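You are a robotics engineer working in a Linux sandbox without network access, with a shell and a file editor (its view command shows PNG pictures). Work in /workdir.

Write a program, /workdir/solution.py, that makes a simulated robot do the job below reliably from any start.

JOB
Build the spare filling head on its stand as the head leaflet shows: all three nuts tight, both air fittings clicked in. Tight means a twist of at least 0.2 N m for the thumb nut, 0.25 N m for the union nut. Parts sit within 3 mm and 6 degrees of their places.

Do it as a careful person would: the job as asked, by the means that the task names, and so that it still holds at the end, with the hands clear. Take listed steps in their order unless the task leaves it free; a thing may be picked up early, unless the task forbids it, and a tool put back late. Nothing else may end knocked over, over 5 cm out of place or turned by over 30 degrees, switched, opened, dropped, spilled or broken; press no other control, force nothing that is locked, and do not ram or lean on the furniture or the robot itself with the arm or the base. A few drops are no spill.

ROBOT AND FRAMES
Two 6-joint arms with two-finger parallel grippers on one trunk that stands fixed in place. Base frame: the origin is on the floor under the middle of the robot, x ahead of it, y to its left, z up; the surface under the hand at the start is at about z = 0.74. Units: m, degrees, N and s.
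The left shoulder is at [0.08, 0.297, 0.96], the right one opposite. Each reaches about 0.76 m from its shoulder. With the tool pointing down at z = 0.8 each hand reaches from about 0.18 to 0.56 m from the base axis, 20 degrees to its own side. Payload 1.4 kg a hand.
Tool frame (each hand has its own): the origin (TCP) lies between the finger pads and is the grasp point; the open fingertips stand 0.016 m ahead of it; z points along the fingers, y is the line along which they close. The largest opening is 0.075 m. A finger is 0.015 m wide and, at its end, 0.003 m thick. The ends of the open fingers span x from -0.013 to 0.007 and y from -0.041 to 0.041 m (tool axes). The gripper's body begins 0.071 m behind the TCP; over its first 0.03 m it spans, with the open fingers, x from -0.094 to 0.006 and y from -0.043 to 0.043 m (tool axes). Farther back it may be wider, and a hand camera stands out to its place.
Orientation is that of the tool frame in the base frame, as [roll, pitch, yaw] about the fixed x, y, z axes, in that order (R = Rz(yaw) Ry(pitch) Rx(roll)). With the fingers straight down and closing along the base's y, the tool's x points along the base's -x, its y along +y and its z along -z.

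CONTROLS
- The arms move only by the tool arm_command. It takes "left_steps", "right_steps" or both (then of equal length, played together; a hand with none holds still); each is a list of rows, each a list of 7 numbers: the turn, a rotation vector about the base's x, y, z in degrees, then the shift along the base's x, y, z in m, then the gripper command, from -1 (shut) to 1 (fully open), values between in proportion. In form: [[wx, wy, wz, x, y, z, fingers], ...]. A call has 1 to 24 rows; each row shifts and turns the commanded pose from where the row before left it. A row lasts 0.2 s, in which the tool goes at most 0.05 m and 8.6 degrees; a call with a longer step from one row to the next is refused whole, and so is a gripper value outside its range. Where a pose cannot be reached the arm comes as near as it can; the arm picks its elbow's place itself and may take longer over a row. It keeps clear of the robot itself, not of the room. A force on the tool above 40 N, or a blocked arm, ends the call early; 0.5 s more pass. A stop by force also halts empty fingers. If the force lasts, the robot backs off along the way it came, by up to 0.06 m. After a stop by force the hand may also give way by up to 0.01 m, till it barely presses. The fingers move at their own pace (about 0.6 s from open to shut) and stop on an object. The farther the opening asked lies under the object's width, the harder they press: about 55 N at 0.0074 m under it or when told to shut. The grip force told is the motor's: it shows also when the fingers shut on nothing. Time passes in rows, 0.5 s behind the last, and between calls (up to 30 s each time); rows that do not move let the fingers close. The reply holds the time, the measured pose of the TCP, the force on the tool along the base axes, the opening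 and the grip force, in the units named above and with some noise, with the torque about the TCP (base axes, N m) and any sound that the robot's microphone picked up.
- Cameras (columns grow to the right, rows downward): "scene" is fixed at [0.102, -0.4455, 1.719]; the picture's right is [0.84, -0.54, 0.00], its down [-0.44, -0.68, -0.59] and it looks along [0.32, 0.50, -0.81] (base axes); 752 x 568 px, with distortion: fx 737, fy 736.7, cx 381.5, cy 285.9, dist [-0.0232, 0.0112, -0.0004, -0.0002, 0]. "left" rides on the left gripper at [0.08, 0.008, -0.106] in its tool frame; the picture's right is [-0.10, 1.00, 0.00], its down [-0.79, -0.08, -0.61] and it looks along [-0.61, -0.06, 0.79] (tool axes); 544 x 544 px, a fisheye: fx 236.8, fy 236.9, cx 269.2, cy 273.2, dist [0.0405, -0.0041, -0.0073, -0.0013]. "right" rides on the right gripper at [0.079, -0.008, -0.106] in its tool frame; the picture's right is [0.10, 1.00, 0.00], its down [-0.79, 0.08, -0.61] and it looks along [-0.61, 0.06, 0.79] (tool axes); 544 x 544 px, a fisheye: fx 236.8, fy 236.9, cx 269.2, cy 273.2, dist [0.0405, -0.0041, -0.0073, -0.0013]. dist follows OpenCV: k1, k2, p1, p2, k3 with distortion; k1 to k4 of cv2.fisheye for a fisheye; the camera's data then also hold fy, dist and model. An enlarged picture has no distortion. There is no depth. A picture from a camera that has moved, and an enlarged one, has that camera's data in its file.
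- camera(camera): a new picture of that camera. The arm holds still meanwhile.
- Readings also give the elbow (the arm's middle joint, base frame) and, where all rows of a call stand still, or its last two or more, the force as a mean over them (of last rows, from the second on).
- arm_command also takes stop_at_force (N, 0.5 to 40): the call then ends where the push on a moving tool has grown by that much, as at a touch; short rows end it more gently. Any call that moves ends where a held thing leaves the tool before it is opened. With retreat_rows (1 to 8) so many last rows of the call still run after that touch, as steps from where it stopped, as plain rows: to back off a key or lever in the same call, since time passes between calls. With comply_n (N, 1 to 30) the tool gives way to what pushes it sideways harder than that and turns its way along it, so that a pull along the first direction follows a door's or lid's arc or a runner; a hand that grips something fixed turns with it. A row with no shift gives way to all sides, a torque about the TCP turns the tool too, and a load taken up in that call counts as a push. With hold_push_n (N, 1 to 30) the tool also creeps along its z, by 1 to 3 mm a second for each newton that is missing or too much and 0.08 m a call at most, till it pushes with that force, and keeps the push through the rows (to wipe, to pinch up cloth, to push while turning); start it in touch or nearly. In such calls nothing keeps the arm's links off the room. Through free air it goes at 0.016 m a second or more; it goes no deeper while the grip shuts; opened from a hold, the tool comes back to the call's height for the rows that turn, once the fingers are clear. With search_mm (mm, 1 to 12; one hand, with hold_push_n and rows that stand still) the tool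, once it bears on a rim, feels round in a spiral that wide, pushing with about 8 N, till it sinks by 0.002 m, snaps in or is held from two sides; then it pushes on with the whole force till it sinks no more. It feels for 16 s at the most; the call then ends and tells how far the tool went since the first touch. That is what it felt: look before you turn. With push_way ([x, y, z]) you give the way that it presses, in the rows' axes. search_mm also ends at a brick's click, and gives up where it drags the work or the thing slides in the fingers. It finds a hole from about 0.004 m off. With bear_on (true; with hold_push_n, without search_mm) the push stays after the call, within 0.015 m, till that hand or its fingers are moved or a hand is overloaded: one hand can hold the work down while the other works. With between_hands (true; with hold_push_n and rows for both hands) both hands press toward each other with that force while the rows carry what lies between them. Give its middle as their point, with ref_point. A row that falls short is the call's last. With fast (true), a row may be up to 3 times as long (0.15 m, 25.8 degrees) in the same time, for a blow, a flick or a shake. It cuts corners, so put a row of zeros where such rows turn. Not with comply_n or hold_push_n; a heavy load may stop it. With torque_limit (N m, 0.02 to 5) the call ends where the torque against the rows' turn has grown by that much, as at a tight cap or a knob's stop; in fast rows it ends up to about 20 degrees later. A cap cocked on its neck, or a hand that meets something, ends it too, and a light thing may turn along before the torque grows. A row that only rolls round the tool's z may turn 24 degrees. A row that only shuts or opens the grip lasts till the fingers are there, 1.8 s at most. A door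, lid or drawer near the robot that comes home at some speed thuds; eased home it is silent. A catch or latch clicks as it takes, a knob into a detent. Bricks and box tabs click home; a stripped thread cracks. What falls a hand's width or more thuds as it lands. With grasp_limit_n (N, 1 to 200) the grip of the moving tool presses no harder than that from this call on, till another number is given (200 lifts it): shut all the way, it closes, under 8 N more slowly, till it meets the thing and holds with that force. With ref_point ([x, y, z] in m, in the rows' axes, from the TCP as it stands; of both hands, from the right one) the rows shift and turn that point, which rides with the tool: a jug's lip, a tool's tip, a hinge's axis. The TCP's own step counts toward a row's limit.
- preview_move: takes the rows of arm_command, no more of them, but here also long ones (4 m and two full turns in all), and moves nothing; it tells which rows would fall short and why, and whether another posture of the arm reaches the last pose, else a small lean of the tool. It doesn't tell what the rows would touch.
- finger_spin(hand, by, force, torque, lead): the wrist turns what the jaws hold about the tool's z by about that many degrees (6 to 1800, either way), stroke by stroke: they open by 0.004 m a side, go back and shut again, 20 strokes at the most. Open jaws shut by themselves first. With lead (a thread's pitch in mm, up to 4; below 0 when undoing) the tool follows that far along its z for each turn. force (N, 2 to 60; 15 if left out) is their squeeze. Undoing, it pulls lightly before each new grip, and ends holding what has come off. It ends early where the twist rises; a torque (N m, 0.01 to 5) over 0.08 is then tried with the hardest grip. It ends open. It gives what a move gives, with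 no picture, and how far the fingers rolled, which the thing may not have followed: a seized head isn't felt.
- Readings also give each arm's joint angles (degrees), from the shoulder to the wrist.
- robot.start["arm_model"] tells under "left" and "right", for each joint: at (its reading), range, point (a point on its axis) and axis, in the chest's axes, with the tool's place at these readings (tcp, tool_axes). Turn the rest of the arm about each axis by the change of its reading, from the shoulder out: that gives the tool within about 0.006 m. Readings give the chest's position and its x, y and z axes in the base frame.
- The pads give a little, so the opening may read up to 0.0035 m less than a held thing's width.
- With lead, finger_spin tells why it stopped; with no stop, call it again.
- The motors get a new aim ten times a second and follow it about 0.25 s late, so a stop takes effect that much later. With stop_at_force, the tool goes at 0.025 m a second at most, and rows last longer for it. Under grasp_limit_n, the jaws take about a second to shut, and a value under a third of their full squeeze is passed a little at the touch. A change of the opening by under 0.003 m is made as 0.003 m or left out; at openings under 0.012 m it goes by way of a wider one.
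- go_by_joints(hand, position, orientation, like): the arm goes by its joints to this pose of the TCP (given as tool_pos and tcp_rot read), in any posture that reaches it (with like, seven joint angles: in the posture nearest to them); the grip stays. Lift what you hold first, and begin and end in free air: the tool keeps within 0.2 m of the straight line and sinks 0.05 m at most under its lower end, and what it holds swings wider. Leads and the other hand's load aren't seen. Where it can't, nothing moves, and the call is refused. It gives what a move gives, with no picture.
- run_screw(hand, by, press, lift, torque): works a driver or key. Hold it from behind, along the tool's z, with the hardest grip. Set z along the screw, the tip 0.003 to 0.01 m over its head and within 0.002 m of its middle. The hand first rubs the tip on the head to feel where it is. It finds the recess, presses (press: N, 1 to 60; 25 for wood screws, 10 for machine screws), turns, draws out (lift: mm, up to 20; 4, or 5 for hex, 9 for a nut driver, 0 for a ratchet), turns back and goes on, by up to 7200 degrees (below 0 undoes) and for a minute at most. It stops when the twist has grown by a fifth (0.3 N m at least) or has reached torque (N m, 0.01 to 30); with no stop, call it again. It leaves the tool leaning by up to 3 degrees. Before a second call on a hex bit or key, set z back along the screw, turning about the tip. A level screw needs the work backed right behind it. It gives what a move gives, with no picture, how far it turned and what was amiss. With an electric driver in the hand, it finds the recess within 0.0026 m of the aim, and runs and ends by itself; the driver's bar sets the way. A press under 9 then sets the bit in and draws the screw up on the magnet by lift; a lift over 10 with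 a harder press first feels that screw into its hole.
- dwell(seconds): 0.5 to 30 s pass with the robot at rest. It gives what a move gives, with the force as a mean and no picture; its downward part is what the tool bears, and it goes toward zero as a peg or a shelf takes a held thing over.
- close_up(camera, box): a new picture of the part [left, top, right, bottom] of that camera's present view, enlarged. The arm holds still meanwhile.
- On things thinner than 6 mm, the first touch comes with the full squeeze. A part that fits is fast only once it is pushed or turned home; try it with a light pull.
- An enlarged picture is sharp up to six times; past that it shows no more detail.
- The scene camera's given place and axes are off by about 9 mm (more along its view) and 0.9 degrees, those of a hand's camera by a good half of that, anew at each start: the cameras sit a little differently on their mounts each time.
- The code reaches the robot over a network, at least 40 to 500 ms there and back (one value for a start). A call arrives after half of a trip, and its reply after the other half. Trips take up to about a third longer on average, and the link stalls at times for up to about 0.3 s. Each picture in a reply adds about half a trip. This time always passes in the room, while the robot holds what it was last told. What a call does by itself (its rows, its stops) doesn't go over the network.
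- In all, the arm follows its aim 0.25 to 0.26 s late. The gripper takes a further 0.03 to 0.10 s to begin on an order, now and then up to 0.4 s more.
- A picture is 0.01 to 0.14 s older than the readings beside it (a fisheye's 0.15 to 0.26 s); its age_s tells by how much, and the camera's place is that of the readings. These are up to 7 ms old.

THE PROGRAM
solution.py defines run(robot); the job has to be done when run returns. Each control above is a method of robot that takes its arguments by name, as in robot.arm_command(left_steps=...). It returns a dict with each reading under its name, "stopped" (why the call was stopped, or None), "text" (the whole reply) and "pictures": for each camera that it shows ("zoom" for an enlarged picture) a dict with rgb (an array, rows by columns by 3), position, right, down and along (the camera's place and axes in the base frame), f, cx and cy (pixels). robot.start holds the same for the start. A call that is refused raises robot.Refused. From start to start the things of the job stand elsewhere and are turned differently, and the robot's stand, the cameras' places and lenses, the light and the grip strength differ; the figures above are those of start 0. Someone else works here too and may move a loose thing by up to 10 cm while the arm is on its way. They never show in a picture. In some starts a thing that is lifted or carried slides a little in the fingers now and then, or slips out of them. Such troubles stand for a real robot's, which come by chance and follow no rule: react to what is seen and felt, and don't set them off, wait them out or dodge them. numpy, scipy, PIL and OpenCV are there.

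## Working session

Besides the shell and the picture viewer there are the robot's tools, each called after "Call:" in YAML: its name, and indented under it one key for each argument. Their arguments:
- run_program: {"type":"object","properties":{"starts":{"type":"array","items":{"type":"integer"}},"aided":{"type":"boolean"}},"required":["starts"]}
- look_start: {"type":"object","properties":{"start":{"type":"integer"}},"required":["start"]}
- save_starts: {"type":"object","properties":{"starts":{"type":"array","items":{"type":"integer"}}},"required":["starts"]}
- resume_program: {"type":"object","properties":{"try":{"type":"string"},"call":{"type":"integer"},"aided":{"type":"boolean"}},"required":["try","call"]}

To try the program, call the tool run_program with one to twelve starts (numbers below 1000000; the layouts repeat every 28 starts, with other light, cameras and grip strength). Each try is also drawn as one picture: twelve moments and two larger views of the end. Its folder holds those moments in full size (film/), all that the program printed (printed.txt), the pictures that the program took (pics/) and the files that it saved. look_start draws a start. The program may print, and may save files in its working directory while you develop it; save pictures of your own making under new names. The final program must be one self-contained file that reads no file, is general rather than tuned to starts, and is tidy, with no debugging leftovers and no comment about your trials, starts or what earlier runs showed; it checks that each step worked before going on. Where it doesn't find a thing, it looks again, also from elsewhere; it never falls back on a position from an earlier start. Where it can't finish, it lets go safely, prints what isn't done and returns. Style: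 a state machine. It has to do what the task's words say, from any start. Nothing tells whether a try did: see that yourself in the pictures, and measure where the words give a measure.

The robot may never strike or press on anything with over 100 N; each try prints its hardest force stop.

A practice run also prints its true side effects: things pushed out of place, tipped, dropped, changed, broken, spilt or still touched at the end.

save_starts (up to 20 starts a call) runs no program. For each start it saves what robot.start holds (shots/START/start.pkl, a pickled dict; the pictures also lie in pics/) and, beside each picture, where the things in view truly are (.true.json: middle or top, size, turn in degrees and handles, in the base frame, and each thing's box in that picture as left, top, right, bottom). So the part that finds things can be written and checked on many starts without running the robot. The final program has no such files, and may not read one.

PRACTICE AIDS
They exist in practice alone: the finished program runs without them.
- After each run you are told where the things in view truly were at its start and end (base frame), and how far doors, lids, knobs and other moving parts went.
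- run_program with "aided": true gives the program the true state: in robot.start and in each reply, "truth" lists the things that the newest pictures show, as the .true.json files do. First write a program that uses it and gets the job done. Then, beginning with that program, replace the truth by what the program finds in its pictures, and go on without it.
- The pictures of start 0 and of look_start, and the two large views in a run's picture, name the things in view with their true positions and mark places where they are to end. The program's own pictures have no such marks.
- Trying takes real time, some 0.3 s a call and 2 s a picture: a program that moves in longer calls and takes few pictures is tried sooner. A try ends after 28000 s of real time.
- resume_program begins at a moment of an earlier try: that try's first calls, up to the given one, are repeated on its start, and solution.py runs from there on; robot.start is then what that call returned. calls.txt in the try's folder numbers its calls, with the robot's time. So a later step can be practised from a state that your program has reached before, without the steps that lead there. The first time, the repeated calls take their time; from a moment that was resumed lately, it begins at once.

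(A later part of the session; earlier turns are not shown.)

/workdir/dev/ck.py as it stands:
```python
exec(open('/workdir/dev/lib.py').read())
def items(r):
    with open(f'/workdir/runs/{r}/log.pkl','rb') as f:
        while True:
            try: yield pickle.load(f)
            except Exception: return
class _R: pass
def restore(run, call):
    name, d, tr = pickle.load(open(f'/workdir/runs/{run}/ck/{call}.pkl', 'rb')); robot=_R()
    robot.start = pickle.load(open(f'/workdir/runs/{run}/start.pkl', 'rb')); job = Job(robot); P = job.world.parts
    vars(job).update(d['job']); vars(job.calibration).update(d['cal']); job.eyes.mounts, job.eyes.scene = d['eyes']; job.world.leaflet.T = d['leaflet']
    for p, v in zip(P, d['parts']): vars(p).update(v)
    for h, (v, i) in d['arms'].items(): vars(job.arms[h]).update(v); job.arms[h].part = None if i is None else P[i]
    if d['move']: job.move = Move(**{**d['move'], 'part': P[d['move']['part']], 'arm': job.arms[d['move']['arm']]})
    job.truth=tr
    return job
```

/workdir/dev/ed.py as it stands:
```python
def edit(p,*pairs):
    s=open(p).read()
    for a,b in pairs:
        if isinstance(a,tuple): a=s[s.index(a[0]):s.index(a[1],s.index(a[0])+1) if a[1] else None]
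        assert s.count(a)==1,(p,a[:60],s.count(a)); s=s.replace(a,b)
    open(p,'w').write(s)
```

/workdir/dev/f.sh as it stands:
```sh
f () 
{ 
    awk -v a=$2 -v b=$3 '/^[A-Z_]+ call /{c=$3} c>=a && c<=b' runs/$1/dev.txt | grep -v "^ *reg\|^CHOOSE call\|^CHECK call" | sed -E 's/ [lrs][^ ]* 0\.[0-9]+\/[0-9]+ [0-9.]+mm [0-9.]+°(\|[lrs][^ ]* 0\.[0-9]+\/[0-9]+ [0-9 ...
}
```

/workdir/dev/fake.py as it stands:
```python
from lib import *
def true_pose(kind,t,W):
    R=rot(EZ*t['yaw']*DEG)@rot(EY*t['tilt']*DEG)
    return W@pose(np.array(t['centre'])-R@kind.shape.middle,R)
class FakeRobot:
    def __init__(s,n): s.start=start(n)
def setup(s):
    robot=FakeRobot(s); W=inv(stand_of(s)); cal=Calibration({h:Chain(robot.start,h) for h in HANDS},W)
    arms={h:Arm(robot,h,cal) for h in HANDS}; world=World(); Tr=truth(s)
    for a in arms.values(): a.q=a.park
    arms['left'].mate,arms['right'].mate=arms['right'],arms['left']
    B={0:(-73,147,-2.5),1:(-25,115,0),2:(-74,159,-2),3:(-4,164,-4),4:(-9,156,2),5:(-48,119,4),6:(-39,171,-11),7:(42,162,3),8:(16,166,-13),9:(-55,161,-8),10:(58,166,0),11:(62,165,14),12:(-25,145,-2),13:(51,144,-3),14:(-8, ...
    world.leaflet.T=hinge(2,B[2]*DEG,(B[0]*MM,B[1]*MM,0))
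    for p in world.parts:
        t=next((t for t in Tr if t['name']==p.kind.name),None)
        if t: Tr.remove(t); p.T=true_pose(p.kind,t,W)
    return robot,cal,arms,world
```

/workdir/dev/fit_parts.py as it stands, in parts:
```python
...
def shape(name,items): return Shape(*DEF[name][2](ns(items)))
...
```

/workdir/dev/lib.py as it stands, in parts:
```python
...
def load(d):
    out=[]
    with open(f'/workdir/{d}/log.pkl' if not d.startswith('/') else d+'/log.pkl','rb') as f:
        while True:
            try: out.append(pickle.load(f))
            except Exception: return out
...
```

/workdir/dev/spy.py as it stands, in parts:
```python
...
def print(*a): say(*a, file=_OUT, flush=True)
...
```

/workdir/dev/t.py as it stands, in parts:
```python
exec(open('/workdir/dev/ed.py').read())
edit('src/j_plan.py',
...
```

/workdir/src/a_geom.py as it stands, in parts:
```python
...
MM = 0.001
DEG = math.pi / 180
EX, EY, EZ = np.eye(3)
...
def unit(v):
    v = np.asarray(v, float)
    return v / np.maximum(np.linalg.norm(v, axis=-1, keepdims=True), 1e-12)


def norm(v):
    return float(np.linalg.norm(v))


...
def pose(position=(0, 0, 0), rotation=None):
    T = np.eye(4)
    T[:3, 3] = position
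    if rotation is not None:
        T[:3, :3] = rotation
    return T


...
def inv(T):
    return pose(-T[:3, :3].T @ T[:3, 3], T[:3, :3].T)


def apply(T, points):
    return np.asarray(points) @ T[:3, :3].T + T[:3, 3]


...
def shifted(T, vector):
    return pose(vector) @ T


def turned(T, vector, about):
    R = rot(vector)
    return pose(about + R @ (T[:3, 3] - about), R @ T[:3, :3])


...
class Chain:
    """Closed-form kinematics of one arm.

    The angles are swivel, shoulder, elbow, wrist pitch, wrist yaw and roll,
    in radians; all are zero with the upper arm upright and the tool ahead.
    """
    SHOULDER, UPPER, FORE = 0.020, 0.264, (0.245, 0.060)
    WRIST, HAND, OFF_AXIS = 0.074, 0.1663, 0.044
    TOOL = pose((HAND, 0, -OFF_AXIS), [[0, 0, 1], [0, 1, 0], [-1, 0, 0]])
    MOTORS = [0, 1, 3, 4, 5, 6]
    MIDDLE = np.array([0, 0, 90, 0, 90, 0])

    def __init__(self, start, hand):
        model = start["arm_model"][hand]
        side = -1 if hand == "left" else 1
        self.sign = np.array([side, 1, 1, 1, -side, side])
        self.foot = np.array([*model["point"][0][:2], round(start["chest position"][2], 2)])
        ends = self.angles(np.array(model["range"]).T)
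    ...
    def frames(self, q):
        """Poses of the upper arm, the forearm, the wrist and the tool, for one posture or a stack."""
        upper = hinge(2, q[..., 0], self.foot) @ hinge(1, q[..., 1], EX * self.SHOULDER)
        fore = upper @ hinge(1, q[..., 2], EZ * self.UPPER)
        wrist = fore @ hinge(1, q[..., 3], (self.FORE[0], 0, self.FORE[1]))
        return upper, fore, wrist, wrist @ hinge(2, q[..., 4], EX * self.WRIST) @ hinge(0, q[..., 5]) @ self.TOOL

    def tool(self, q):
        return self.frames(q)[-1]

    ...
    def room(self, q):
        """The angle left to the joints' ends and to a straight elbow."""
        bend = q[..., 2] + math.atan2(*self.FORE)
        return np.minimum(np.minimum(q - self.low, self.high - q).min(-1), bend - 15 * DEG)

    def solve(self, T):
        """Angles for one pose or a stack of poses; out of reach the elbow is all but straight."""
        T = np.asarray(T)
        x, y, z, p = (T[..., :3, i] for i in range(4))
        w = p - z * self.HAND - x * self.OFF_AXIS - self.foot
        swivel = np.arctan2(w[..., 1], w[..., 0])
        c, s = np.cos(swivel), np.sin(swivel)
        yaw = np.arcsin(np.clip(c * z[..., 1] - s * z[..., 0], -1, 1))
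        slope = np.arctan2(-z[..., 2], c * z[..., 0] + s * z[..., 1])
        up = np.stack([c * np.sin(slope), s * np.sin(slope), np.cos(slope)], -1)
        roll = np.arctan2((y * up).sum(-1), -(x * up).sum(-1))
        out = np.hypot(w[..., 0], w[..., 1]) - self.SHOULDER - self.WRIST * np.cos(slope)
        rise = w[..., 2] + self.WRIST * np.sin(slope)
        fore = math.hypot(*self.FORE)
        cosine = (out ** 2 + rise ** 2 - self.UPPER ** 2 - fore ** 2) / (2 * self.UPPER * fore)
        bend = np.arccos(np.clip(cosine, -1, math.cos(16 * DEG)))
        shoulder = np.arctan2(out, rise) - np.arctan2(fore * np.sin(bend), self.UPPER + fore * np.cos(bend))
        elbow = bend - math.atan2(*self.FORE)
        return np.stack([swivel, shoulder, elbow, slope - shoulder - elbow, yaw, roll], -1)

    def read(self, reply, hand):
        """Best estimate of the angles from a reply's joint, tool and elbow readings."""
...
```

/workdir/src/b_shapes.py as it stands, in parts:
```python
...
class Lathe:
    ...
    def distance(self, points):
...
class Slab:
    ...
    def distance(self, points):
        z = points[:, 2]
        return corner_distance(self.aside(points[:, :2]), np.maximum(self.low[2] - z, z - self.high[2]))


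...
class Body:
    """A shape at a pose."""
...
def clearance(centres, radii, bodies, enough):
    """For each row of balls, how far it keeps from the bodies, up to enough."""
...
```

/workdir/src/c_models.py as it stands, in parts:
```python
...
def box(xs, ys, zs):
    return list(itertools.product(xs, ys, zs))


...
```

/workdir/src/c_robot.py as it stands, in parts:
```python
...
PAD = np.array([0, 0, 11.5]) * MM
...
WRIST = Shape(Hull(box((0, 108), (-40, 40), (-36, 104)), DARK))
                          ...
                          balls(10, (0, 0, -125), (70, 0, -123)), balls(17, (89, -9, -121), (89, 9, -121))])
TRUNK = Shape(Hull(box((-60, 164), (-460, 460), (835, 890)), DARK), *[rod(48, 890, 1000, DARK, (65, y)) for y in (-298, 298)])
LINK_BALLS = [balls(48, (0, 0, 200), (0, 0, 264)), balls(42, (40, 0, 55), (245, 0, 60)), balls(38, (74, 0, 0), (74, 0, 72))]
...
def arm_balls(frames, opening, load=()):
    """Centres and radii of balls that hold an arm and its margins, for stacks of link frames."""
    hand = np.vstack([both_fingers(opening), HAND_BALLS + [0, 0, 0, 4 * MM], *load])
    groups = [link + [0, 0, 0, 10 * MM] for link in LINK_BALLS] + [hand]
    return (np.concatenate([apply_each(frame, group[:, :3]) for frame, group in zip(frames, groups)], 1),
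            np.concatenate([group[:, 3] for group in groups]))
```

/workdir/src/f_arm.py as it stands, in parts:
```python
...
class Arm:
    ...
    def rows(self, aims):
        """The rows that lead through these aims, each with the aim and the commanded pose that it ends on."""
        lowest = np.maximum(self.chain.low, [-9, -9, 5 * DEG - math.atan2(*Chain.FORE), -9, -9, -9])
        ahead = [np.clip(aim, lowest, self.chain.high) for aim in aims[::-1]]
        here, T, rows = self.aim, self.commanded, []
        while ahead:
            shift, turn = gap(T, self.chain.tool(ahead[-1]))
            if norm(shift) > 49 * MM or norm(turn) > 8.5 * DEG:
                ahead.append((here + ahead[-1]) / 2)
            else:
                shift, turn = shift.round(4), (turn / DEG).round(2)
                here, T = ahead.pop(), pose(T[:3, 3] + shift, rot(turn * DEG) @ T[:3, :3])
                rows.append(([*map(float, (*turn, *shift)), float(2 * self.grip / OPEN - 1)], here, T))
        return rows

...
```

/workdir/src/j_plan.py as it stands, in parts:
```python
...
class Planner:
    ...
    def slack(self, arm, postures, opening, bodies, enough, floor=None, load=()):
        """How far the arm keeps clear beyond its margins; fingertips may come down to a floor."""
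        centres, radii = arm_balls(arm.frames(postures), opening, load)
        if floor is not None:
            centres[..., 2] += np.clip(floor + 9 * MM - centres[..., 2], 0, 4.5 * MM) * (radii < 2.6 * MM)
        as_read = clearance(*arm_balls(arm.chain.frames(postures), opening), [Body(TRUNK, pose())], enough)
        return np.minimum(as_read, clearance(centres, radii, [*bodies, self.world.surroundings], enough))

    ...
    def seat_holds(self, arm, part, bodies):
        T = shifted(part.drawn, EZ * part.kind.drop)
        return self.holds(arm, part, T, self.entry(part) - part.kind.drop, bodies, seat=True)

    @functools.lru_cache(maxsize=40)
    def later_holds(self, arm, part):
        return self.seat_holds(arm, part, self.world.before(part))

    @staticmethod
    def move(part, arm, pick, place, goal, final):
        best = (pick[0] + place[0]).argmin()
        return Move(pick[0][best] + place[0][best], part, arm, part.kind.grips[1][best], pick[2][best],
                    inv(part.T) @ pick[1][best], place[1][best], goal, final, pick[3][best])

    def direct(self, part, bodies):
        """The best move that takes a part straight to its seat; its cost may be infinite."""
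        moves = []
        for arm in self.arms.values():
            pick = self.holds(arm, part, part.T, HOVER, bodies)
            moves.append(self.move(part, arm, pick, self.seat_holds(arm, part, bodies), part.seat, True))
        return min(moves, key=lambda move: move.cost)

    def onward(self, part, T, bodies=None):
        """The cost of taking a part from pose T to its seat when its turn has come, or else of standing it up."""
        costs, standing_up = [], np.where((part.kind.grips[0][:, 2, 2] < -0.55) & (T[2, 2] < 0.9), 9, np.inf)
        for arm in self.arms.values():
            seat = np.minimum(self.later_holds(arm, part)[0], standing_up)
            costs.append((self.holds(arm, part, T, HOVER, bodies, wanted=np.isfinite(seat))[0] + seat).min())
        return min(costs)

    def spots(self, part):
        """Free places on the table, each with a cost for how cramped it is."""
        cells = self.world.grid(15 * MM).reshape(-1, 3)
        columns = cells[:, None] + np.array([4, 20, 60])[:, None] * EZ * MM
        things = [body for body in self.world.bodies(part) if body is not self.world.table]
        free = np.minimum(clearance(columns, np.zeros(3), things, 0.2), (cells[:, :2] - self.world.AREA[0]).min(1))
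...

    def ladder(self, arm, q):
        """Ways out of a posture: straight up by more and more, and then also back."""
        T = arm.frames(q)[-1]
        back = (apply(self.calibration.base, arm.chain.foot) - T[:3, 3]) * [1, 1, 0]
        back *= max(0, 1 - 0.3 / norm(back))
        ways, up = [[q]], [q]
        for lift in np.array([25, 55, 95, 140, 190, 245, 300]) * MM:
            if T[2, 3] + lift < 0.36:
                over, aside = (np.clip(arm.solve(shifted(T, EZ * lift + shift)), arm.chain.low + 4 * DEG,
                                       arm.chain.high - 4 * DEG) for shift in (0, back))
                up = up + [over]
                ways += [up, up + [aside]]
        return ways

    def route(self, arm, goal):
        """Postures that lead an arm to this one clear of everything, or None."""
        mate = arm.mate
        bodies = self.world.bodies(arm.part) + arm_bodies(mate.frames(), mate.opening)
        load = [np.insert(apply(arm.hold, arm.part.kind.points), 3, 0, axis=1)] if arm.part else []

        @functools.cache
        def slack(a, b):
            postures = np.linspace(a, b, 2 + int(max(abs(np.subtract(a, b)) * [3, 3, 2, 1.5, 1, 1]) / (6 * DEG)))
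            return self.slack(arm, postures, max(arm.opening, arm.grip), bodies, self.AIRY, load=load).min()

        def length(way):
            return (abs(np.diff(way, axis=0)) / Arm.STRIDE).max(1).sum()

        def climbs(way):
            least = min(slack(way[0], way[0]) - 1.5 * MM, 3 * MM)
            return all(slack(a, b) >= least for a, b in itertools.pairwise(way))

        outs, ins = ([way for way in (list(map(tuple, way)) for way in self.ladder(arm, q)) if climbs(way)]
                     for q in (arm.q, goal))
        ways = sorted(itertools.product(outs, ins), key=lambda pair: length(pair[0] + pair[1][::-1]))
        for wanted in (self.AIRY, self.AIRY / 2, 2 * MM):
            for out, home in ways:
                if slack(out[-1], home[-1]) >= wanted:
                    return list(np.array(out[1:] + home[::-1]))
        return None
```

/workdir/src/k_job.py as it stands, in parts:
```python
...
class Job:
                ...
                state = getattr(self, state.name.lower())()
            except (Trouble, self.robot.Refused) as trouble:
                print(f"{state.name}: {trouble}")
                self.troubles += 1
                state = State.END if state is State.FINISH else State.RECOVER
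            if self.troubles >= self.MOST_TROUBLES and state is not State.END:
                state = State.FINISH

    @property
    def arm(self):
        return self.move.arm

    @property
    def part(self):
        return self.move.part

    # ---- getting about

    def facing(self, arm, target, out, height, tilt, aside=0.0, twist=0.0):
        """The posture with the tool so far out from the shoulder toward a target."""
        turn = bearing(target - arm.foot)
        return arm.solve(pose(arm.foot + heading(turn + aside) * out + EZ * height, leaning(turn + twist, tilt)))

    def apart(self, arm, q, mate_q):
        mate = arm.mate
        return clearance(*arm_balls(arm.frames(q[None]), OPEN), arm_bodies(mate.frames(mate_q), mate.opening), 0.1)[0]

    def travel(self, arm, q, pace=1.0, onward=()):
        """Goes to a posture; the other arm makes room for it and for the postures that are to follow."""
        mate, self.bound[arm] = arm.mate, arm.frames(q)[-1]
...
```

```bash
cd /workdir; awk '/^[A-Z_]+ call /{c=$3} c>=1030 && c<=1156' runs/032_start36/dev.txt | grep -v "settle\|fingers\|press" | cut -c1-210; python - <<'E'
import pickle,numpy as np
np.set_printoptions(precision=1,suppress=True,linewidth=200)
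S=pickle.load(open('/tmp/sends.pkl','rb'))['032_start36'][0]
for i in S:
    if 1775<i[7]<1900 and i[2]=='left' and i[1] in ('glide','stroke','press'): print(i[1],i[7],np.degrees(i[5][-1]),np.degrees(i[6]),'min elbow %.1f'%np.degrees(i[5][:,2].min()))
E
```

```text
RELEASE call 1041 t 1685.0 cpu 124
CHECK call 1044 t 1690.2 cpu 124
  checked #93 air cylinder sup 0.58 0.75/681 off [ 0.61 -0.39 -0.28] [-0.06 -0.29 -0.  ] true-est [-0.2 -1.7  0.3] tilt 0 yaw 30 foot 129
CHOOSE call 1046 t 1690.2 cpu 125
REACH call 1046 t 1690.2 cpu 126 union nut right final cost 0.8 tilt 45
  eye_on #94 True sup 0.68 0.79/376 [ 2.41 -3.44 -0.29] [-0.19 -0.18 -0.  ] true-est [-2.7  2.3  0.4] tilt 0 yaw 165 foot 0
GRASP call 1050 t 1695.5 cpu 126
  eye_on #95 True sup 0.57 0.66/357 [-0.46  0.07 -0.79] [0.43 0.1  0.  ] true-est [-2.3  2.3  1.2] tilt 0 yaw 165 foot 0
CARRY call 1057 t 1705.4 cpu 127
INSERT call 1058 t 1709.7 cpu 127
  measure #96 l 0.62/560 1.2mm 0.2°|r 0.51/1045 0.6mm 0.2° sup 0.55 0.68/781 moved [-1.77  1.71 -0.01] [-0.48 -0.35 -0.12] off [-3.13  0.53 80.9 ] [0.04 0.3  0.  ] true-est [-1.1 -0.2 -0.4] tilt 1 yaw 175 foot 
  measure #97 l 0.52/1059 2.1mm 0.3°|r 0.54/1202 0.7mm 0.3° sup 0.51 0.64/691 moved [ 0.17 -0.16 -0.59] [ 0.47 -0.1  -0.41] off [ 0.51 -0.13 36.63] [ 0.75 -0.29  0.  ] true-est [-0.5 -0.3 -0.1] tilt 1 yaw 175 f
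  measure #98 l 0.52/1052 2.2mm 0.3°|r 0.55/1240 0.7mm 0.2° sup 0.52 0.65/684 moved [ 0.29  0.66 -0.2 ] [0.15 0.01 0.  ] off [-0.03  1.22 37.29] [ 0.61  0.51 -0.  ] true-est [-0.2 -0.7  0.2] tilt 1 yaw 175 foot
  measure #99 l 0.55/1072 1.8mm 0.2°|r 0.55/1220 0.6mm 0.2° sup 0.60 0.72/679 moved [-0.05 -0.51  0.29] [-0.2  -0.09  0.03] off [-0.68 -0.43 39.36] [-0.04  0.55 -0.  ] true-est [-0.6 -1.3  0.1] tilt 1 yaw 176 f
RELEASE call 1082 t 1735.4 cpu 130
CHECK call 1085 t 1739.1 cpu 130
  checked #100 union nut sup 0.49 0.65/540 off [-0.64  0.11  4.5 ] [ 0.    0.48 -0.  ] true-est [ 0.4 -0.8 -0. ] tilt 0 yaw 176 foot 118
CHOOSE call 1087 t 1739.1 cpu 131
SCREW call 1087 t 1739.1 cpu 131
   stroke l 0.08 16/16 M 0.08  tilt 0 yaw 155 foot 118
   stroke l 0.09 16/16 M 0.09  tilt 1 yaw -4 foot 117
   stroke l 0.11 16/16 M 0.11  tilt 0 yaw -163 foot 117
   stroke l 0.11 16/16 M 0.11  tilt 0 yaw 37 foot 116
   stroke l 0.12 16/16 M 0.12  tilt 0 yaw -123 foot 115
   stroke l 0.12 16/16 M 0.12  tilt 1 yaw 77 foot 115
   stroke l 0.08 16/16 M 0.08  tilt 0 yaw -82 foot 114
   stroke l 0.47 16/16 M 0.47  tilt 1 yaw 165 foot 113
   stroke l 0.65 5/5 M 0.65  tilt 1 yaw 163 foot 113
   stroke l 0.62 5/5 M 0.62  tilt 1 yaw 163 foot 113
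CHECK call 1154 t 1906.6 cpu 132
  checked #101 union nut sup 0.55 0.67/298 off [-0.73  0.5   2.15] [-0.29 -0.4   0.  ] true-est [ 0.8 -1.3 -1.7] tilt 0 yaw 163 foot 114
CHOOSE call 1155 t 1906.6 cpu 132
REACH call 1155 t 1906.6 cpu 133 photo eye left final cost 0.2 tilt 20
   !! 1156 {'stopped': 'stopped in row 7 (left hand): the force on the tool passed its limit at 234 N (the readings are from after the stop); the commanded pose is now the measured one'}
REACH: the left arm stopped in row 7 (left hand): the force on the tool passed its limit at 234 N (the readings are from after the stop); the commanded pose is now the measured one
stroke 1780.5 [-28.5  51.9 -41.3  73.8 -11.3  84.5] [-28.4  51.7 -40.5  70.4 -11.2  83.5] min elbow -45.8
glide 1789.2 [-25.4  53.4 -46.3  74.   10.3 -73.2] [-25.3  54.1 -47.1  74.1  10.4 -73. ] min elbow -47.2
stroke 1797.6 [-28.5  51.9 -41.1  73.6 -11.3  84.5] [-28.4  51.7 -42.   71.4 -11.2  83.3] min elbow -45.9
glide 1806.2 [-25.4  53.4 -46.1  73.8  10.3 -73.2] [-25.3  53.8 -46.9  73.8  10.4 -73.2] min elbow -47.0
stroke 1814.8 [-28.5  51.9 -40.9  73.4 -11.3  84.5] [-28.5  51.3 -41.8  71.4 -11.2  83.2] min elbow -45.6
glide 1823.7 [-25.4  53.4 -45.9  73.6  10.3 -73.2] [-25.4  53.7 -47.9  74.1  10.4 -73.2] min elbow -46.8
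stroke 1832.2 [-28.5  51.9 -40.7  73.1 -11.3  84.5] [-28.4  51.1 -41.7  71.2 -11.   83.1] min elbow -45.6
glide 1840.7 [-25.4  53.4 -45.7  73.4  10.3 -73.2] [-25.2  53.5 -46.2  73.1  10.4 -72.9] min elbow -46.6
stroke 1849.3 [-28.5  51.8 -40.6  73.  -11.3  84.5] [-28.5  51.2 -41.   70.8 -11.5  83.1] min elbow -44.6
glide 1858.0 [-25.4  53.3 -45.5  73.3  10.3 -73.2] [-25.3  53.6 -45.8  73.   10.4 -73. ] min elbow -46.4
stroke 1866.3 [-28.5  51.8 -40.4  72.9 -11.3  84.5] [-28.5  51.7 -41.7  71.1 -11.   83.3] min elbow -44.2
glide 1874.8 [-25.4  53.3 -45.3  73.1  10.3 -73.2] [-25.3  54.  -44.8  72.8  10.4 -73.1] min elbow -46.2
stroke 1883.4 [-28.5  51.8 -40.2  72.7 -11.3  84.5] [-27.9  51.9 -40.3  69.8  -9.5  81.4] min elbow -45.0
glide 1888.2 [-27.9  51.7 -42.   64.8  -4.8  33.7] [-27.8  52.  -42.3  64.7  -5.1  33.8] min elbow -42.9
stroke 1892.8 [-28.5  51.8 -40.1  72.6 -11.3  84.5] [-27.9  51.3 -40.4  70.   -9.7  80.5] min elbow -40.8
glide 1897.6 [-27.9  51.7 -42.   64.8  -4.8  33.7] [-27.8  52.1 -42.4  64.7  -4.9  33.7] min elbow -42.9
```

```bash
cd /workdir; grep -n "room(" src/*.py dev/stress.py dev/sim_plan.py dev/fake.py | cut -c1-170; cat dev/stress.py dev/par.sh; . dev/f.sh; f 032_start28 1300 1340 330 | grep -v settle
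```

```text
src/a_geom.py:161:    def room(self, q):
src/j_plan.py:54:        room = arm.chain.room(postures).min(-1)
src/j_plan.py:237:                free = (arm.chain.room(postures) > 9 * DEG) & (abs(postures[:, 4]) < 65 * DEG) & (friction < 3.5)
src/j_plan.py:238:                free &= arm.chain.room(arm.solve(shifted(part.drawn, EZ * HOVER) @ tools)) > 3 * DEG
src/k_job.py:93:            if mate.chain.room(q) < 4 * DEG or min(self.apart(mate, q, at) for at in (arm.q, working, last)) < 35 * MM:
src/k_job.py:161:            if arm.chain.room(q) > 3 * DEG and self.planner.slack(arm, q[None], OPEN, self.world.bodies(), 0.1)[0] > 15 * MM:
from fake import *
N=int(os.environ.get('N',8))
for idx in map(int,sys.argv[1:]):
    rng=np.random.default_rng(idx); t0=time.time(); kind=STEPS[idx][0]; line=[]
    for rest in kind.rests:
        if kind.shape is LINER and 0.05<rest[2,2]<0.9: continue
        res=[]
        for n in range(N):
            s=int(rng.integers(20)); robot,cal,arms,world=setup(s); P=Planner(arms,cal,world); p=world.parts[idx]
            for o in world.parts[:idx]: o.T=o.drawn; o.seated=True
            for o in world.parts[idx+1:]:
                if o.T is not None and abs(o.middle[0])<.15 and abs(o.middle[1])<.06: o.T=None
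            while True:
                T=hinge(2,rng.uniform(0,6.28),(rng.uniform(-.3,.38),rng.uniform(-.22,.11),0))@rest; pts=apply(T,kind.points)
                if clearance(pts[None],np.zeros(len(pts)),[b for b in world.bodies(p) if b is not world.table],.02)[0]>0.5*MM: break
            p.T=T; p.handled=1; out=''
            for k in range(5):
                m=P.plan(p)
                if m is None: out+='X(s%d %d,%d/%d)'%(s,*(T[:2,3]/MM),bearing(T[:3,2] if abs(T[2,2])<.9 else T[:3,0])/DEG); break
                if abs(m.grip[2,1])>0.8:
                    m.arm.q=m.arm.solve(m.part.T@m.grip); P.aside(m); m.arm.q=m.arm.park; out+='a'
                else: out+='u' if m.part is not p else 'F' if m.final else 's'
                m.part.T=m.goal; m.part.handled+=1
                if m.final: break
            res.append(out)
        line.append('%d: %s'%(round(math.degrees(math.acos(rest[2,2]))),' '.join(res)))
    print(kind.name,' | '.join(line),'%.0fs'%(time.time()-t0),flush=True)
#!/bin/bash
# usage: par.sh script args...  (splits args over two processes)
export OMP_NUM_THREADS=1 OPENBLAS_NUM_THREADS=1
s=$1; shift; a=(); b=(); i=0; for x in "$@"; do if ((i++%2)); then b+=($x); else a+=($x); fi; done
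python $s ${a[@]} > /tmp/pa.txt 2>&1 & python $s ${b[@]} > /tmp/pb.txt 2>&1; wait; cat /tmp/pa.txt /tmp/pb.txt
  checked #122 cap gripper sup 0.41 0.52/1222 off [-0.48  0.22  0.07] [ 0.22  0.35 -0.58] true-est [1.3 0.1 0.2] tilt 0 yaw -91 foot 42
REACH call 1305 t 2620.0 cpu 219 black air fitting left stage [  52. -231.    7.] cost 6.6 tilt 49
  eye_on #123 True sup 0.71 0.79/245 [-1.    0.94 -2.67] [0.64 0.69 0.88] true-est [ 2.  -1.6  2.7] tilt 91 yaw 47 foot 0
GRASP call 1309 t 2636.1 cpu 220
  eye_on #124 True sup 0.66 0.84/204 [-2.03  2.38 -0.2 ] [-0.35 -0.38 -0.4 ] true-est [ 4.  -4.   2.9] tilt 91 yaw 47 foot 0
   fingers [  0 200] 11.5 55.3
CARRY call 1319 t 2658.4 cpu 220
   !! 1322 {'left hand out of reach, approached as far as the arm can': "row 19 (row 19: the arm would meet the robot's body; short by 0.011 m and 2.0 degrees)"}
CARRY: the left arm fell short
RECOVER call 1324 t 2673.9 cpu 221
CARRY call 1324 t 2673.9 cpu 221
   !! 1325 {'left hand out of reach, approached as far as the arm can': "row 1 (row 1: the arm would meet the robot's body; short by 0.01 m and 2.0 degrees)"}
CARRY: the left arm fell short
RECOVER call 1327 t 2677.3 cpu 221
CARRY call 1327 t 2677.3 cpu 221
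   !! 1328 {'left hand out of reach, approached as far as the arm can': "row 1 (row 1: the arm would meet the robot's body; short by 0.011 m and 3.0 degrees)"}
CARRY: the left arm fell short
RECOVER call 1330 t 2680.9 cpu 221
CARRY call 1330 t 2680.9 cpu 221
   !! 1331 {'left hand out of reach, approached as far as the arm can': "row 1 (row 1: the arm would meet the robot's body; short by 0.008 m and 2.0 degrees)"}
CARRY: the left arm fell short
RECOVER call 1333 t 2684.4 cpu 221
   fingers [0.02] 23.2 0.1
SURVEY call 1337 t 2700.7 cpu 221
  found 9 fitting 59 [205, -158, 8][0.49, 0.87, -0.02] | fitting 48 [73, -189, 7][0.46, 0.89, -0.02] MISSING []
```

```bash
cd /workdir; cat dev/fake.py; grep -h -B1 -A1 "robot's body" runs/0[23]*/dev.txt | grep -c body; grep -l "robot's body" runs/*/dev.txt; cat > /tmp/a.py <<'E'
exec(open('/workdir/dev/ck.py').read())
np.set_printoptions(precision=1,suppress=True,linewidth=200)
S=pickle.load(open('/tmp/sends.pkl','rb'))['032_start28'][0]
job=restore('032_start28',1319); a=job.arms['left']
def cl(q,op=0.0115):
    c,r=arm_balls(a.chain.frames(q[None]),op); d=TRUNK.distance(c[0])-r; k=d.argmin(); return '%.1f'%(d[k]/MM), apply(inv(a.chain.tool(q)),c[0,k])/MM, c[0,k]/MM
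for i in S:
    if 2658<i[7]<2690:
        print(i[1],i[2],i[7],len(i[5]),'q',i[6]/DEG,a.chain.tool(i[6])[:3,3]/MM,*cl(i[6]))
        if i[7]<2678 and len(i[5])>5:
            for x in (i[5][-8:] if i[7]<2675 else i[5][:3]): print('      ',x/DEG,*cl(x))
print(job.calibration.offsets['left']/DEG)
E
python /tmp/a.py
```

```text
from lib import *
def true_pose(kind,t,W):
    R=rot(EZ*t['yaw']*DEG)@rot(EY*t['tilt']*DEG)
    return W@pose(np.array(t['centre'])-R@kind.shape.middle,R)
class FakeRobot:
    def __init__(s,n): s.start=start(n)
def setup(s):
    robot=FakeRobot(s); W=inv(stand_of(s)); cal=Calibration({h:Chain(robot.start,h) for h in HANDS},W)
    arms={h:Arm(robot,h,cal) for h in HANDS}; world=World(); Tr=truth(s)
    for a in arms.values(): a.q=a.park
    arms['left'].mate,arms['right'].mate=arms['right'],arms['left']
    B={0:(-73,147,-2.5),1:(-25,115,0),2:(-74,159,-2),3:(-4,164,-4),4:(-9,156,2),5:(-48,119,4),6:(-39,171,-11),7:(42,162,3),8:(16,166,-13),9:(-55,161,-8),10:(58,166,0),11:(62,165,14),12:(-25,145,-2),13:(51,144,-3),14:(-8,143,9),15:(-1,142,-2),16:(-35,173,-8),17:(-9,157,-9),18:(79,123,-3),19:(-26,144,8)}[s]
    world.leaflet.T=hinge(2,B[2]*DEG,(B[0]*MM,B[1]*MM,0))
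    for p in world.parts:
        t=next((t for t in Tr if t['name']==p.kind.name),None)
        if t: Tr.remove(t); p.T=true_pose(p.kind,t,W)
    return robot,cal,arms,world
8
runs/028_start12/dev.txt
runs/028_start5/dev.txt
runs/029_start7/dev.txt
runs/032_start28/dev.txt
glide left 2658.4 13 q [ -9.9  11.9  69.  -20.9  41.6 -45.8] [326.5 341.6 780.7] 36.1 [  89.    9. -121.] [221.1 234.8 791.7]
       [-10.   15.2  68.4 -24.3  41.9 -45.8] 35.8 [ -79.4   34.4 -221.4] [233.3 269.5 977.8]
       [-10.   14.   68.3 -23.   41.9 -45.8] 39.3 [ -79.4   34.4 -221.4] [233.4 269.5 981.3]
       [-10.   12.8  68.2 -21.6  41.9 -45.8] 41.9 [  89.    9. -121.] [226.9 234.  790.5]
       [-10.   11.5  68.1 -20.3  41.9 -45.8] 41.8 [  89.    9. -121.] [226.8 234.  794. ]
       [-10.   10.8  68.1 -19.5  41.9 -45.8] 41.7 [  89.    9. -121.] [226.7 234.  796.1]
       [-10.   10.6  68.  -19.2  41.9 -45.8] 41.6 [  89.    9. -121.] [226.6 234.  796.8]
       [-10.   10.5  68.  -19.2  41.9 -45.8] 41.6 [  89.    9. -121.] [226.6 234.  797. ]
       [-10.   11.7  69.3 -21.1  41.9 -45.8] 35.5 [  89.    9. -121.] [220.5 235.1 791.6]
glide right 2666.8 32 q [-88.1 -40.1  35.1  74.7   0.4   0.9] [  66.1  169.1 1002.5] 64.0 [  89.   -9. -121.] [  53.6  294.4 1085. ]
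       [-69.6 -35.3  34.4  65.7   1.2   0.9] 53.4 [  89.   -9. -121.] [  69.1  258.8 1074.4]
       [-74.5 -36.7  34.2  68.5   1.2   1. ] 57.9 [  89.   -9. -121.] [  62.7  268.3 1078.9]
       [-79.4 -38.2  34.   71.3   1.2   1. ] 62.3 [  89.   -9. -121.] [  58.1  278.6 1083.3]
       [-84.4 -39.6  33.8  74.    1.2   1. ] 66.6 [  89.   -9. -121.] [  55.3  289.5 1087.6]
       [-87.4 -40.5  33.7  75.7   1.3   1. ] 68.9 [  6.   -5.8 -21. ] [  63.7  183.  1026.7]
       [-88.3 -40.8  33.6  76.3   1.3   1. ] 66.9 [  6.   -5.7 -21. ] [  61.7  185.4 1027. ]
       [-88.6 -40.8  33.6  76.4   1.3   1. ] 66.4 [  6.   -5.8 -21. ] [  61.1  186.  1027.1]
       [-88.  -40.1  34.8  75.1   0.    0. ] 65.4 [  89.   -9. -121.] [  51.2  295.  1086.4]
glide left 2672.8 19 q [-50.5  18.6  62.8 -36.9  18.2 -14.5] [307.1  65.7 781.4] 8.9 [ -44.     0.  -166.3] [220.9 104.9 924.9]
       [-40.3  17.6  63.4 -33.6  22.9 -22.2] 17.8 [  89.    9. -121.] [194.5 158.6 796.2]
       [-43.1  18.1  63.  -34.7  21.2 -20.1] 17.9 [  89.    9. -121.] [190.7 152.7 796.1]
       [-45.9  18.5  62.6 -35.7  19.6 -18. ] 16.5 [  70.   -0. -123.] [194.5 134.3 811.2]
       [-48.7  19.   62.2 -36.7  17.9 -15.9] 11.5 [  70.   -0. -123.] [189.5 127.7 811.1]
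       [-50.4  19.2  62.  -37.3  16.9 -14.6] 10.0 [  70.    0. -123.] [186.4 123.7 811. ]
       [-51.   19.3  61.9 -37.5  16.5 -14.2] 10.1 [  70.   -0. -123.] [185.4 122.4 810.9]
       [-51.1  19.4  61.9 -37.6  16.5 -14.1] 9.7 [ -44.    -0.  -166.3] [221.7  99.4 925. ]
       [-50.6  18.1  63.2 -35.6  17.6 -15.2] 6.5 [  61.3    0.  -123.2] [184.5 127.7 818.7]
glide left 2676.2 6 q [-50.5  18.6  62.8 -36.9  18.3 -14.5] [307.2  65.9 781.4] 8.9 [ -44.     0.  -166.3] [220.9 104.9 924.9]
       [-50.9  17.1  63.7 -34.8  17.1 -16.1] 2.0 [  61.3    0.  -123.3] [180.  128.2 820.7]
       [-50.9  17.   64.  -34.4  16.9 -16.4] 0.4 [  61.3    0.  -123.2] [177.9 129.6 820.6]
       [-51.   16.8  64.3 -33.8  16.6 -16.7] 0.5 [  61.3    0.  -123.2] [175.3 131.4 820.5]
glide left 2679.7 19 q [-50.4  18.6  62.8 -36.9  18.3 -14.5] [307.6  66.3 781.3] 9.3 [ -44.     0.  -166.3] [221.3 105.2 924.9]
glide left 2683.3 19 q [-50.3  18.6  62.8 -36.9  18.3 -14.5] [307.9  66.6 781.3] 9.5 [ -44.     0.  -166.3] [221.5 105.4 924.9]
fingers left 2685.7 1 q [-50.3  18.6  62.8 -36.9  18.3 -14.5] [308.1  66.9 781.3] 9.7 [ -44.    -0.  -166.3] [221.7 105.6 924.9]
[-0.3 -0.8 -0.1 -2.6 -2.5  1.8]
```

```bash
cd /workdir; grep -h "robot's body" runs/028_start12/dev.txt runs/028_start5/dev.txt runs/029_start7/dev.txt | cut -c1-250;  cat > /tmp/a.py <<'E'
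exec(open('/workdir/dev/ck.py').read())
import re
np.set_printoptions(precision=1,suppress=True,linewidth=200)
A=pickle.load(open('/tmp/sends.pkl','rb'))
job=restore('032_start28',1319)
for r in ('028_start12','028_start5'): A[r]=[i[:7]+(i[7]['t'],) for i in items(r) if i[0]=='send'],None
for r,(S,_) in A.items():
    calls={int(l.split()[0]):float(l.split()[1]) for l in open(f'runs/{r}/calls.txt') if l[0].isdigit()}
    bad=[calls[int(l.split()[1])] for l in open(f'runs/{r}/dev.txt') if "robot's body" in l]
    res=[]
    for i in S:
        ch=job.arms[i[2]].chain
        c,rad=arm_balls(ch.frames(i[5]),0.03); d=(TRUNK.distance(c.reshape(-1,3)).reshape(c.shape[:2])-rad); n,k=np.unravel_index(d.argmin(),d.shape)
        isbad=any(-0.05<i[7]-t<1.9 for t in bad)
        if d[n,k]<0.012 or isbad: res.append((not isbad,d[n,k],' '.join(map(str,(r,'BAD' if isbad else '',i[1],i[2],i[7],'%d/%d'%(n+1,len(d)),'%.1f'%(d[n,k]/MM),apply(inv(ch.tool(i[5][n])),c[n,k])/MM,c[n,k]/MM, i[5][n]/DEG)))))
    res.sort()
    for x in [x for x in res if not x[0]]+[x for x in res if x[0]][:3]: print(x[2])
E
python /tmp/a.py
```

```text
   !! 661 {'left hand out of reach, approached as far as the arm can': "row 9 (row 9: the arm would meet the robot's body; short by 0.015 m and 0.0 degrees)"}
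   !! 190 {'left hand out of reach, approached as far as the arm can': "row 1 (row 1: the arm would meet the robot's body; short by 0.005 m and 0.0 degrees)"}
   !! 192 {'left hand out of reach, approached as far as the arm can': "row 8 (row 8: the arm would meet the robot's body; short by 0.008 m and 0.0 degrees)"}
   !! 212 {'right hand out of reach, approached as far as the arm can': "row 10 (row 10: the arm would meet the robot's body; short by 0.005 m and 1.0 degrees)"}
029_start1  nudge left 1217.8 1/2 2.1 [  89.    9. -121.] [130.9 324.6 932.9] [ 20.6 -15.3  59.7  28.5   1.8  -5.3]
029_start1  nudge left 413.5 1/2 2.2 [  89.   -9. -121.] [187.2 146.2 862. ] [-31.3  28.   38.8  19.6   2.8 -26.6]
029_start1  nudge left 1220.1 1/2 3.4 [  89.    9. -121.] [133.1 322.4 931.2] [ 20.7 -14.6  59.7  28.    3.3  -7.1]
029_start10  glide left 195.8 9/12 11.8 [  89.    9. -121.] [196.7 336.3 802.2] [ 14.5  16.9  66.6 -27.8   5.1  -5.2]
029_start11  nudge left 522.9 1/2 -1.4 [  89.    9. -121.] [183.6 163.3 836.4] [-30.3  20.4  50.4   2.7  11.8 -33.7]
029_start11  glide left 521.7 8/9 1.3 [  89.    9. -121.] [186.3 155.2 834.4] [-31.   19.3  51.6  -1.4  10.7 -34.8]
029_start11  nudge left 524.4 1/2 4.2 [  89.    9. -121.] [189.2 159.9 840.7] [-30.2  18.1  50.4   3.1  14.3 -35.3]
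029_start15  press left 2300.5 9/10 8.3 [  89.   -9. -121.] [193.3 -78.7 824.8] [-60.1  58.7 -16.6  34.5   9.  -33.5]
029_start2  glide left 445.7 17/18 8.1 [  89.    9. -121.] [193.1  31.2 838. ] [-49.2  31.5  26.   20.6  24.8 -54.8]
029_start2  glide left 449.1 1/8 9.7 [  89.    9. -121.] [194.7  31.2 839. ] [-48.9  31.4  25.9  21.1  25.1 -55.2]
029_start2  relax left 452.2 1/1 10.0 [  89.    9. -121.] [195.   28.2 819.6] [-49.4  34.1  26.9  15.8  25.1 -54.9]
029_start4  glide left 292.7 7/8 10.7 [  89.   -9. -121.] [195.7 -74.1 835.2] [-61.3  54.3 -12.5  28.2   8.3 -26.7]
029_start7 BAD glide right 344.1 11/12 -1.5 [ -44.    -0.  -166.3] [210.5  44.2 928.2] [ 66.4  34.6  25.2   5.8 -50.3  59.5]
029_start7  glide right 346.9 5/6 -0.2 [ -44.     0.  -166.3] [211.8  47.3 929.8] [ 66.4  34.6  25.2   2.9 -50.3  59.5]
029_start7  press right 350.4 11/12 1.6 [ -86.4  -32.5 -217.5] [202.8   6.1 943.6] [ 65.   42.7  27.7  -7.  -46.3  52.5]
029_start7  fingers right 352.4 1/1 3.4 [ -44.   -0. -185.] [202.4  45.1 906.2] [ 65.4  40.3  26.4  -6.1 -48.5  53. ]
032_start28 BAD glide left 2676.2 2/6 0.4 [  61.3    0.  -123.2] [177.9 129.6 820.6] [-50.9  17.   64.  -34.4  16.9 -16.4]
032_start28 BAD glide left 2672.8 19/19 6.5 [  61.3    0.  -123.2] [184.5 127.7 818.7] [-50.6  18.1  63.2 -35.6  17.6 -15.2]
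032_start28 BAD glide left 2679.7 1/19 7.3 [  70.   -0. -123.] [180.7 134.5 813.7] [-49.6  17.1  63.7 -34.8  19.8 -16.3]
032_start28 BAD glide left 2683.3 1/19 7.4 [  70.   -0. -123.] [181.  134.7 813.6] [-49.5  17.1  63.7 -34.8  19.8 -16.3]
032_start28  nudge left 518.1 1/2 0.8 [  89.    9. -121.] [185.8 101.9 845.7] [-40.9  27.4  36.6  14.7  13.3 -40.7]
032_start28  glide left 515.4 7/8 3.7 [  89.    9. -121.] [188.7 103.2 831.5] [-41.3  28.7  37.5  10.9  16.4 -40. ]
032_start28  glide left 510.3 12/13 4.6 [  89.    9. -121.] [189.6 104.4 859.9] [-41.1  24.4  35.7  17.5  15.1 -39. ]
032_start36  nudge left 1428.2 1/2 6.6 [  89.   -9. -121.] [173.9 309.5 917.6] [  5.3 -11.7  57.7  17.4   2.1   2.7]
032_start36  glide left 1427.2 8/9 7.5 [  89.   -9. -121.] [163.6 311.1 918.5] [  6.1 -13.6  59.1  18.7  -1.3   4.3]
032_start37  glide left 1910.9 4/10 5.5 [ -44.    -0.  -166.3] [217.5  71.  870.9] [-55.5  38.9  37.7  31.7  32.9  64. ]
032_start37  glide left 215.7 7/12 5.6 [  89.    9. -121.] [190.6 301.5 809.3] [ 15.6  10.3  70.3 -19.4  22.5 -28.4]
032_start37  nudge left 217.8 1/2 6.0 [  89.    9. -121.] [186.4 299.  808. ] [ 15.2  12.1  69.7 -18.4  21.6 -28.1]
032_start38  nudge right 903.7 1/2 3.5 [  89.   -9. -121.] [ 188.5 -278.8  850.6] [-12.9  13.4  59.1   6.1 -10.9  30.1]
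032_start38  glide right 902.7 1/10 6.9 [  89.   -9. -121.] [ 191.9 -279.7  873.7] [-12.6   6.   58.2  10.9  -9.1  28.9]
032_start38  glide right 898.9 22/23 7.9 [  89.   -9. -121.] [ 192.9 -279.4  874. ] [-12.6   6.1  58.   11.   -8.8  29.1]
032_start41  glide left 539.8 9/10 3.8 [  89.   -9. -121.] [188.8 244.9 836.1] [-12.7  17.9  56.5  -2.    4.9  -8.9]
032_start41  glide left 534.8 14/15 4.9 [  89.   -9. -121.] [189.9 247.5 864.1] [-12.1  11.7  54.6   6.4   3.6  -7.8]
032_start41  fingers left 542.9 1/1 8.9 [  89.   -9. -121.] [193.9 246.6 841.9] [-12.1  17.2  55.1  -0.1   3.6  -7.9]
032_start42  glide left 1460.1 1/10 9.0 [  89.    9. -121.] [194.  244.5 881.7] [ -7.  -12.7  62.6  12.9  33.9 -39.2]
032_start42  glide left 1455.7 20/21 9.8 [  89.    9. -121.] [194.8 244.4 883.7] [ -7.2 -13.   62.3  13.   33.6 -38.7]
032_start45  glide right 1419.6 9/10 1.7 [  89.    9. -121.] [ 186.7 -353.6  858.8] [-11.2  15.1  54.1   7.1   3.7 -17.3]
032_start45  fingers right 1422.4 1/1 5.4 [  89.    9. -121.] [ 190.4 -350.3  864.5] [-10.4  14.1  53.2   8.5   2.3 -15.9]
032_start45  nudge right 1420.8 2/2 5.4 [  89.    9. -121.] [ 190.4 -350.3  864.5] [-10.4  14.1  53.2   8.5   2.3 -15.9]
028_start12 BAD glide left 1220.4 28/29 -38.1 [ -44.     0.  -166.3] [173.9  18.2 879.7] [-68.   42.3  27.7  47.1  40.3  56.8]
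028_start12 BAD fingers left 1221.3 1/1 -13.2 [-84. -34. -84.] [168.8  66.1 872.6] [-67.5  30.2  25.   62.4  38.9  56.1]
028_start12  glide left 1233.2 2/49 -9.7 [-84. -34. -84.] [172.3  60.2 892.8] [-67.4  27.3  23.   65.3  39.1  56.1]
028_start12  glide left 1993.0 11/14 -9.2 [-84. -34. -84.] [172.8 -21.6 832.2] [-65.8  41.7  12.7  50.8  15.3  53.5]
028_start12  glide left 2002.7 8/8 -7.4 [-84. -34. -84.] [174.6 -24.6 839.7] [-65.7  40.1  13.1  49.9  15.1  53.9]
028_start5 BAD press left 275.6 2/11 -16.7 [  89.   -9. -121.] [168.3  -5.1 834.9] [-60.1  35.6  20.2   8.9  15.  -28.9]
028_start5 BAD glide left 278.7 11/12 -16.7 [  89.   -9. -121.] [168.3  -4.3 834.9] [-59.8  35.1  21.    8.2  15.1 -29.7]
028_start5  glide left 273.7 32/33 -15.3 [  89.   -9. -121.] [169.7  -4.6 835.5] [-59.7  35.3  20.4   8.6  14.7 -29.3]
028_start5  glide left 286.5 1/32 -10.8 [  89.   -9. -121.] [174.2  -9.6 890.1] [-59.5  28.1  16.6  18.   15.4 -29.5]
028_start5  press left 2379.2 10/11 4.4 [  89.   -9. -121.] [189.4 -12.5 838.5] [-56.6  49.6   0.3  31.    6.8 -27.6]
```

```bash
cd /workdir; python - <<'E'
exec(open('/workdir/dev/ed.py').read())
edit('src/a_geom.py',
('''    WRIST, HAND, OFF_AXIS = 0.074, 0.1663, 0.044
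''','''    WRIST, HAND, OFF_AXIS = 0.074, 0.1663, 0.044
    STRAIGHT = -math.atan2(*FORE)
'''),
('''        bend = q[..., 2] + math.atan2(*self.FORE)
        return np.minimum(np.minimum(q - self.low, self.high - q).min(-1), bend - 15 * DEG)''',
'''        return np.minimum(np.minimum(q - self.low, self.high - q).min(-1), q[..., 2] - self.STRAIGHT - 17 * DEG)'''),
('elbow = bend - math.atan2(*self.FORE)','elbow = self.STRAIGHT + bend'))
edit('src/f_arm.py',
('''    def solve(self, T):
''','''    @property
    def outreach(self):
        """How much farther out than read the wrist stands, since it is bent more than read."""
        return 0.2 * self.calibration.offsets[self.hand][3]

    def room(self, q):
        """The angle left to the joints' ends and to a straight elbow, both as read and truly."""
        bend = q[..., 2:3] - Chain.STRAIGHT
        straighter = bend - np.sqrt(np.maximum(bend ** 2 - 4 * self.outreach / Chain.UPPER, 0))
        true = q + self.calibration.offsets[self.hand] + straighter * [0, 0.5, -1, 0.5, 0, 0]
        return np.minimum(self.chain.room(q), self.chain.room(true))

    def solve(self, T):
'''),
('5 * DEG - math.atan2(*Chain.FORE)','Chain.STRAIGHT + 10 * DEG'))
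edit('src/c_robot.py',('box((-60, 164), (-460, 460), (835, 890))','box((-60, 166), (-460, 460), (825, 890))'))
edit('src/j_plan.py',
('''        as_read = clearance(*arm_balls(arm.chain.frames(postures), opening), [Body(TRUNK, pose())], enough)
''','''        trunk = Body(TRUNK, pose(EX * max(0, -arm.outreach)))
        as_read = clearance(*arm_balls(arm.chain.frames(postures), opening), [trunk], enough)
'''),
('room = arm.chain.room(postures).min(-1)','room = arm.room(postures).min(-1)'),
('free = (arm.chain.room(postures)','free = (arm.room(postures)'),
('free &= arm.chain.room(','free &= arm.room('),
(('    def ladder(self, arm, q):','    def route('),'''    @staticmethod
    def ladder(arm, q):
        """Ways out of a posture: straight up by more and more, and then also back; the tool leans where it has to."""
        T = arm.frames(q)[-1]
        back = (arm.foot - T[:3, 3]) * [1, 1, 0]
        leans = np.array([turned(T, np.cross(EZ, unit(back)) * lean * DEG, apply(T, PAD)) for lean in range(0, 60, 2)])

        def rung(shift):
            postures = arm.solve(shifted(leans, shift))
            best = postures[np.minimum(arm.room(postures), 4 * DEG).argmax()]
            return np.clip(best, arm.chain.low + 4 * DEG, arm.chain.high - 4 * DEG)

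        ways, up = [[q]], [q]
        for lift in np.array([25, 55, 95, 140, 190, 245, 300]) * MM:
            if T[2, 3] + lift < 0.36:
                up = up + [rung(EZ * lift)]
                ways += [up, up + [rung(EZ * lift + back * max(0, 1 - 0.3 / norm(back)))]]
        return ways

'''))
edit('src/k_job.py',('mate.chain.room(q)','mate.room(q)'),('arm.chain.room(q)','arm.room(q)'))
E
cat dev/ed.py; sed -n '/def ladder/,/def route/p' src/j_plan.py | tail -5; cat dev/sim_plan.py
```

```text
def edit(p,*pairs):
    s=open(p).read()
    for a,b in pairs:
        if isinstance(a,tuple): a=s[s.index(a[0]):s.index(a[1],s.index(a[0])+1) if a[1] else None]
        assert s.count(a)==1,(p,a[:60],s.count(a)); s=s.replace(a,b)
    open(p,'w').write(s)
                up = up + [rung(EZ * lift)]
                ways += [up, up + [rung(EZ * lift + back * max(0, 1 - 0.3 / norm(back)))]]
        return ways

    def route(self, arm, goal):
from fake import *
for s in map(int,sys.argv[1:]):
    robot,cal,arms,world=setup(s); P=Planner(arms,cal,world); t0=time.time(); out=[]
    def do(m):
        a=m.arm; p=m.part; a.opening=a.grip=m.opening; T=p.T@m.grip
        q=a.solve(shifted(T,EZ*HOVER)); r1=P.route(a,q); a.q=a.solve(T); a.carry(p); a.q=q; a.opening=a.grip=m.width
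        q=a.solve(shifted(m.place,EZ*(P.entry(p)-p.kind.drop if m.final else HOVER))); r2=P.route(a,q); a.q=q; a.carry(None); p.T=m.goal; p.seated=m.final; p.handled+=1
        r3=P.route(a,a.park); a.q=a.park
        out.append('%s%s:%s%.0f/%.0f(%.1f)%s'%('' if m.final else '~',p.kind.name.split()[-1],a.hand[0],np.degrees(np.arccos(-T[2,2].clip(-1,1))),np.degrees(np.arccos(-m.place[2,2].clip(-1,1))),m.cost,''.join('!%d'%i for i,r in enumerate((r1,r2,r3)) if r is None)))
    for p in world.parts[4:]:
        if p.T is not None and P.in_the_way(p):
            m=P.stage(p)
            do(m) if m else out.append('CANTSTAGE '+p.kind.name)
    for p in world.parts:
        if p.T is None: continue
        for k in range(4):
            m=P.plan(p)
            if m is None: break
            do(m)
            if m.final: break
        if not p.seated: out.append('FAIL '+p.kind.name); p.T=p.drawn; p.seated=True
    print(s,' '.join(out),'%.0fs'%(time.time()-t0))
```

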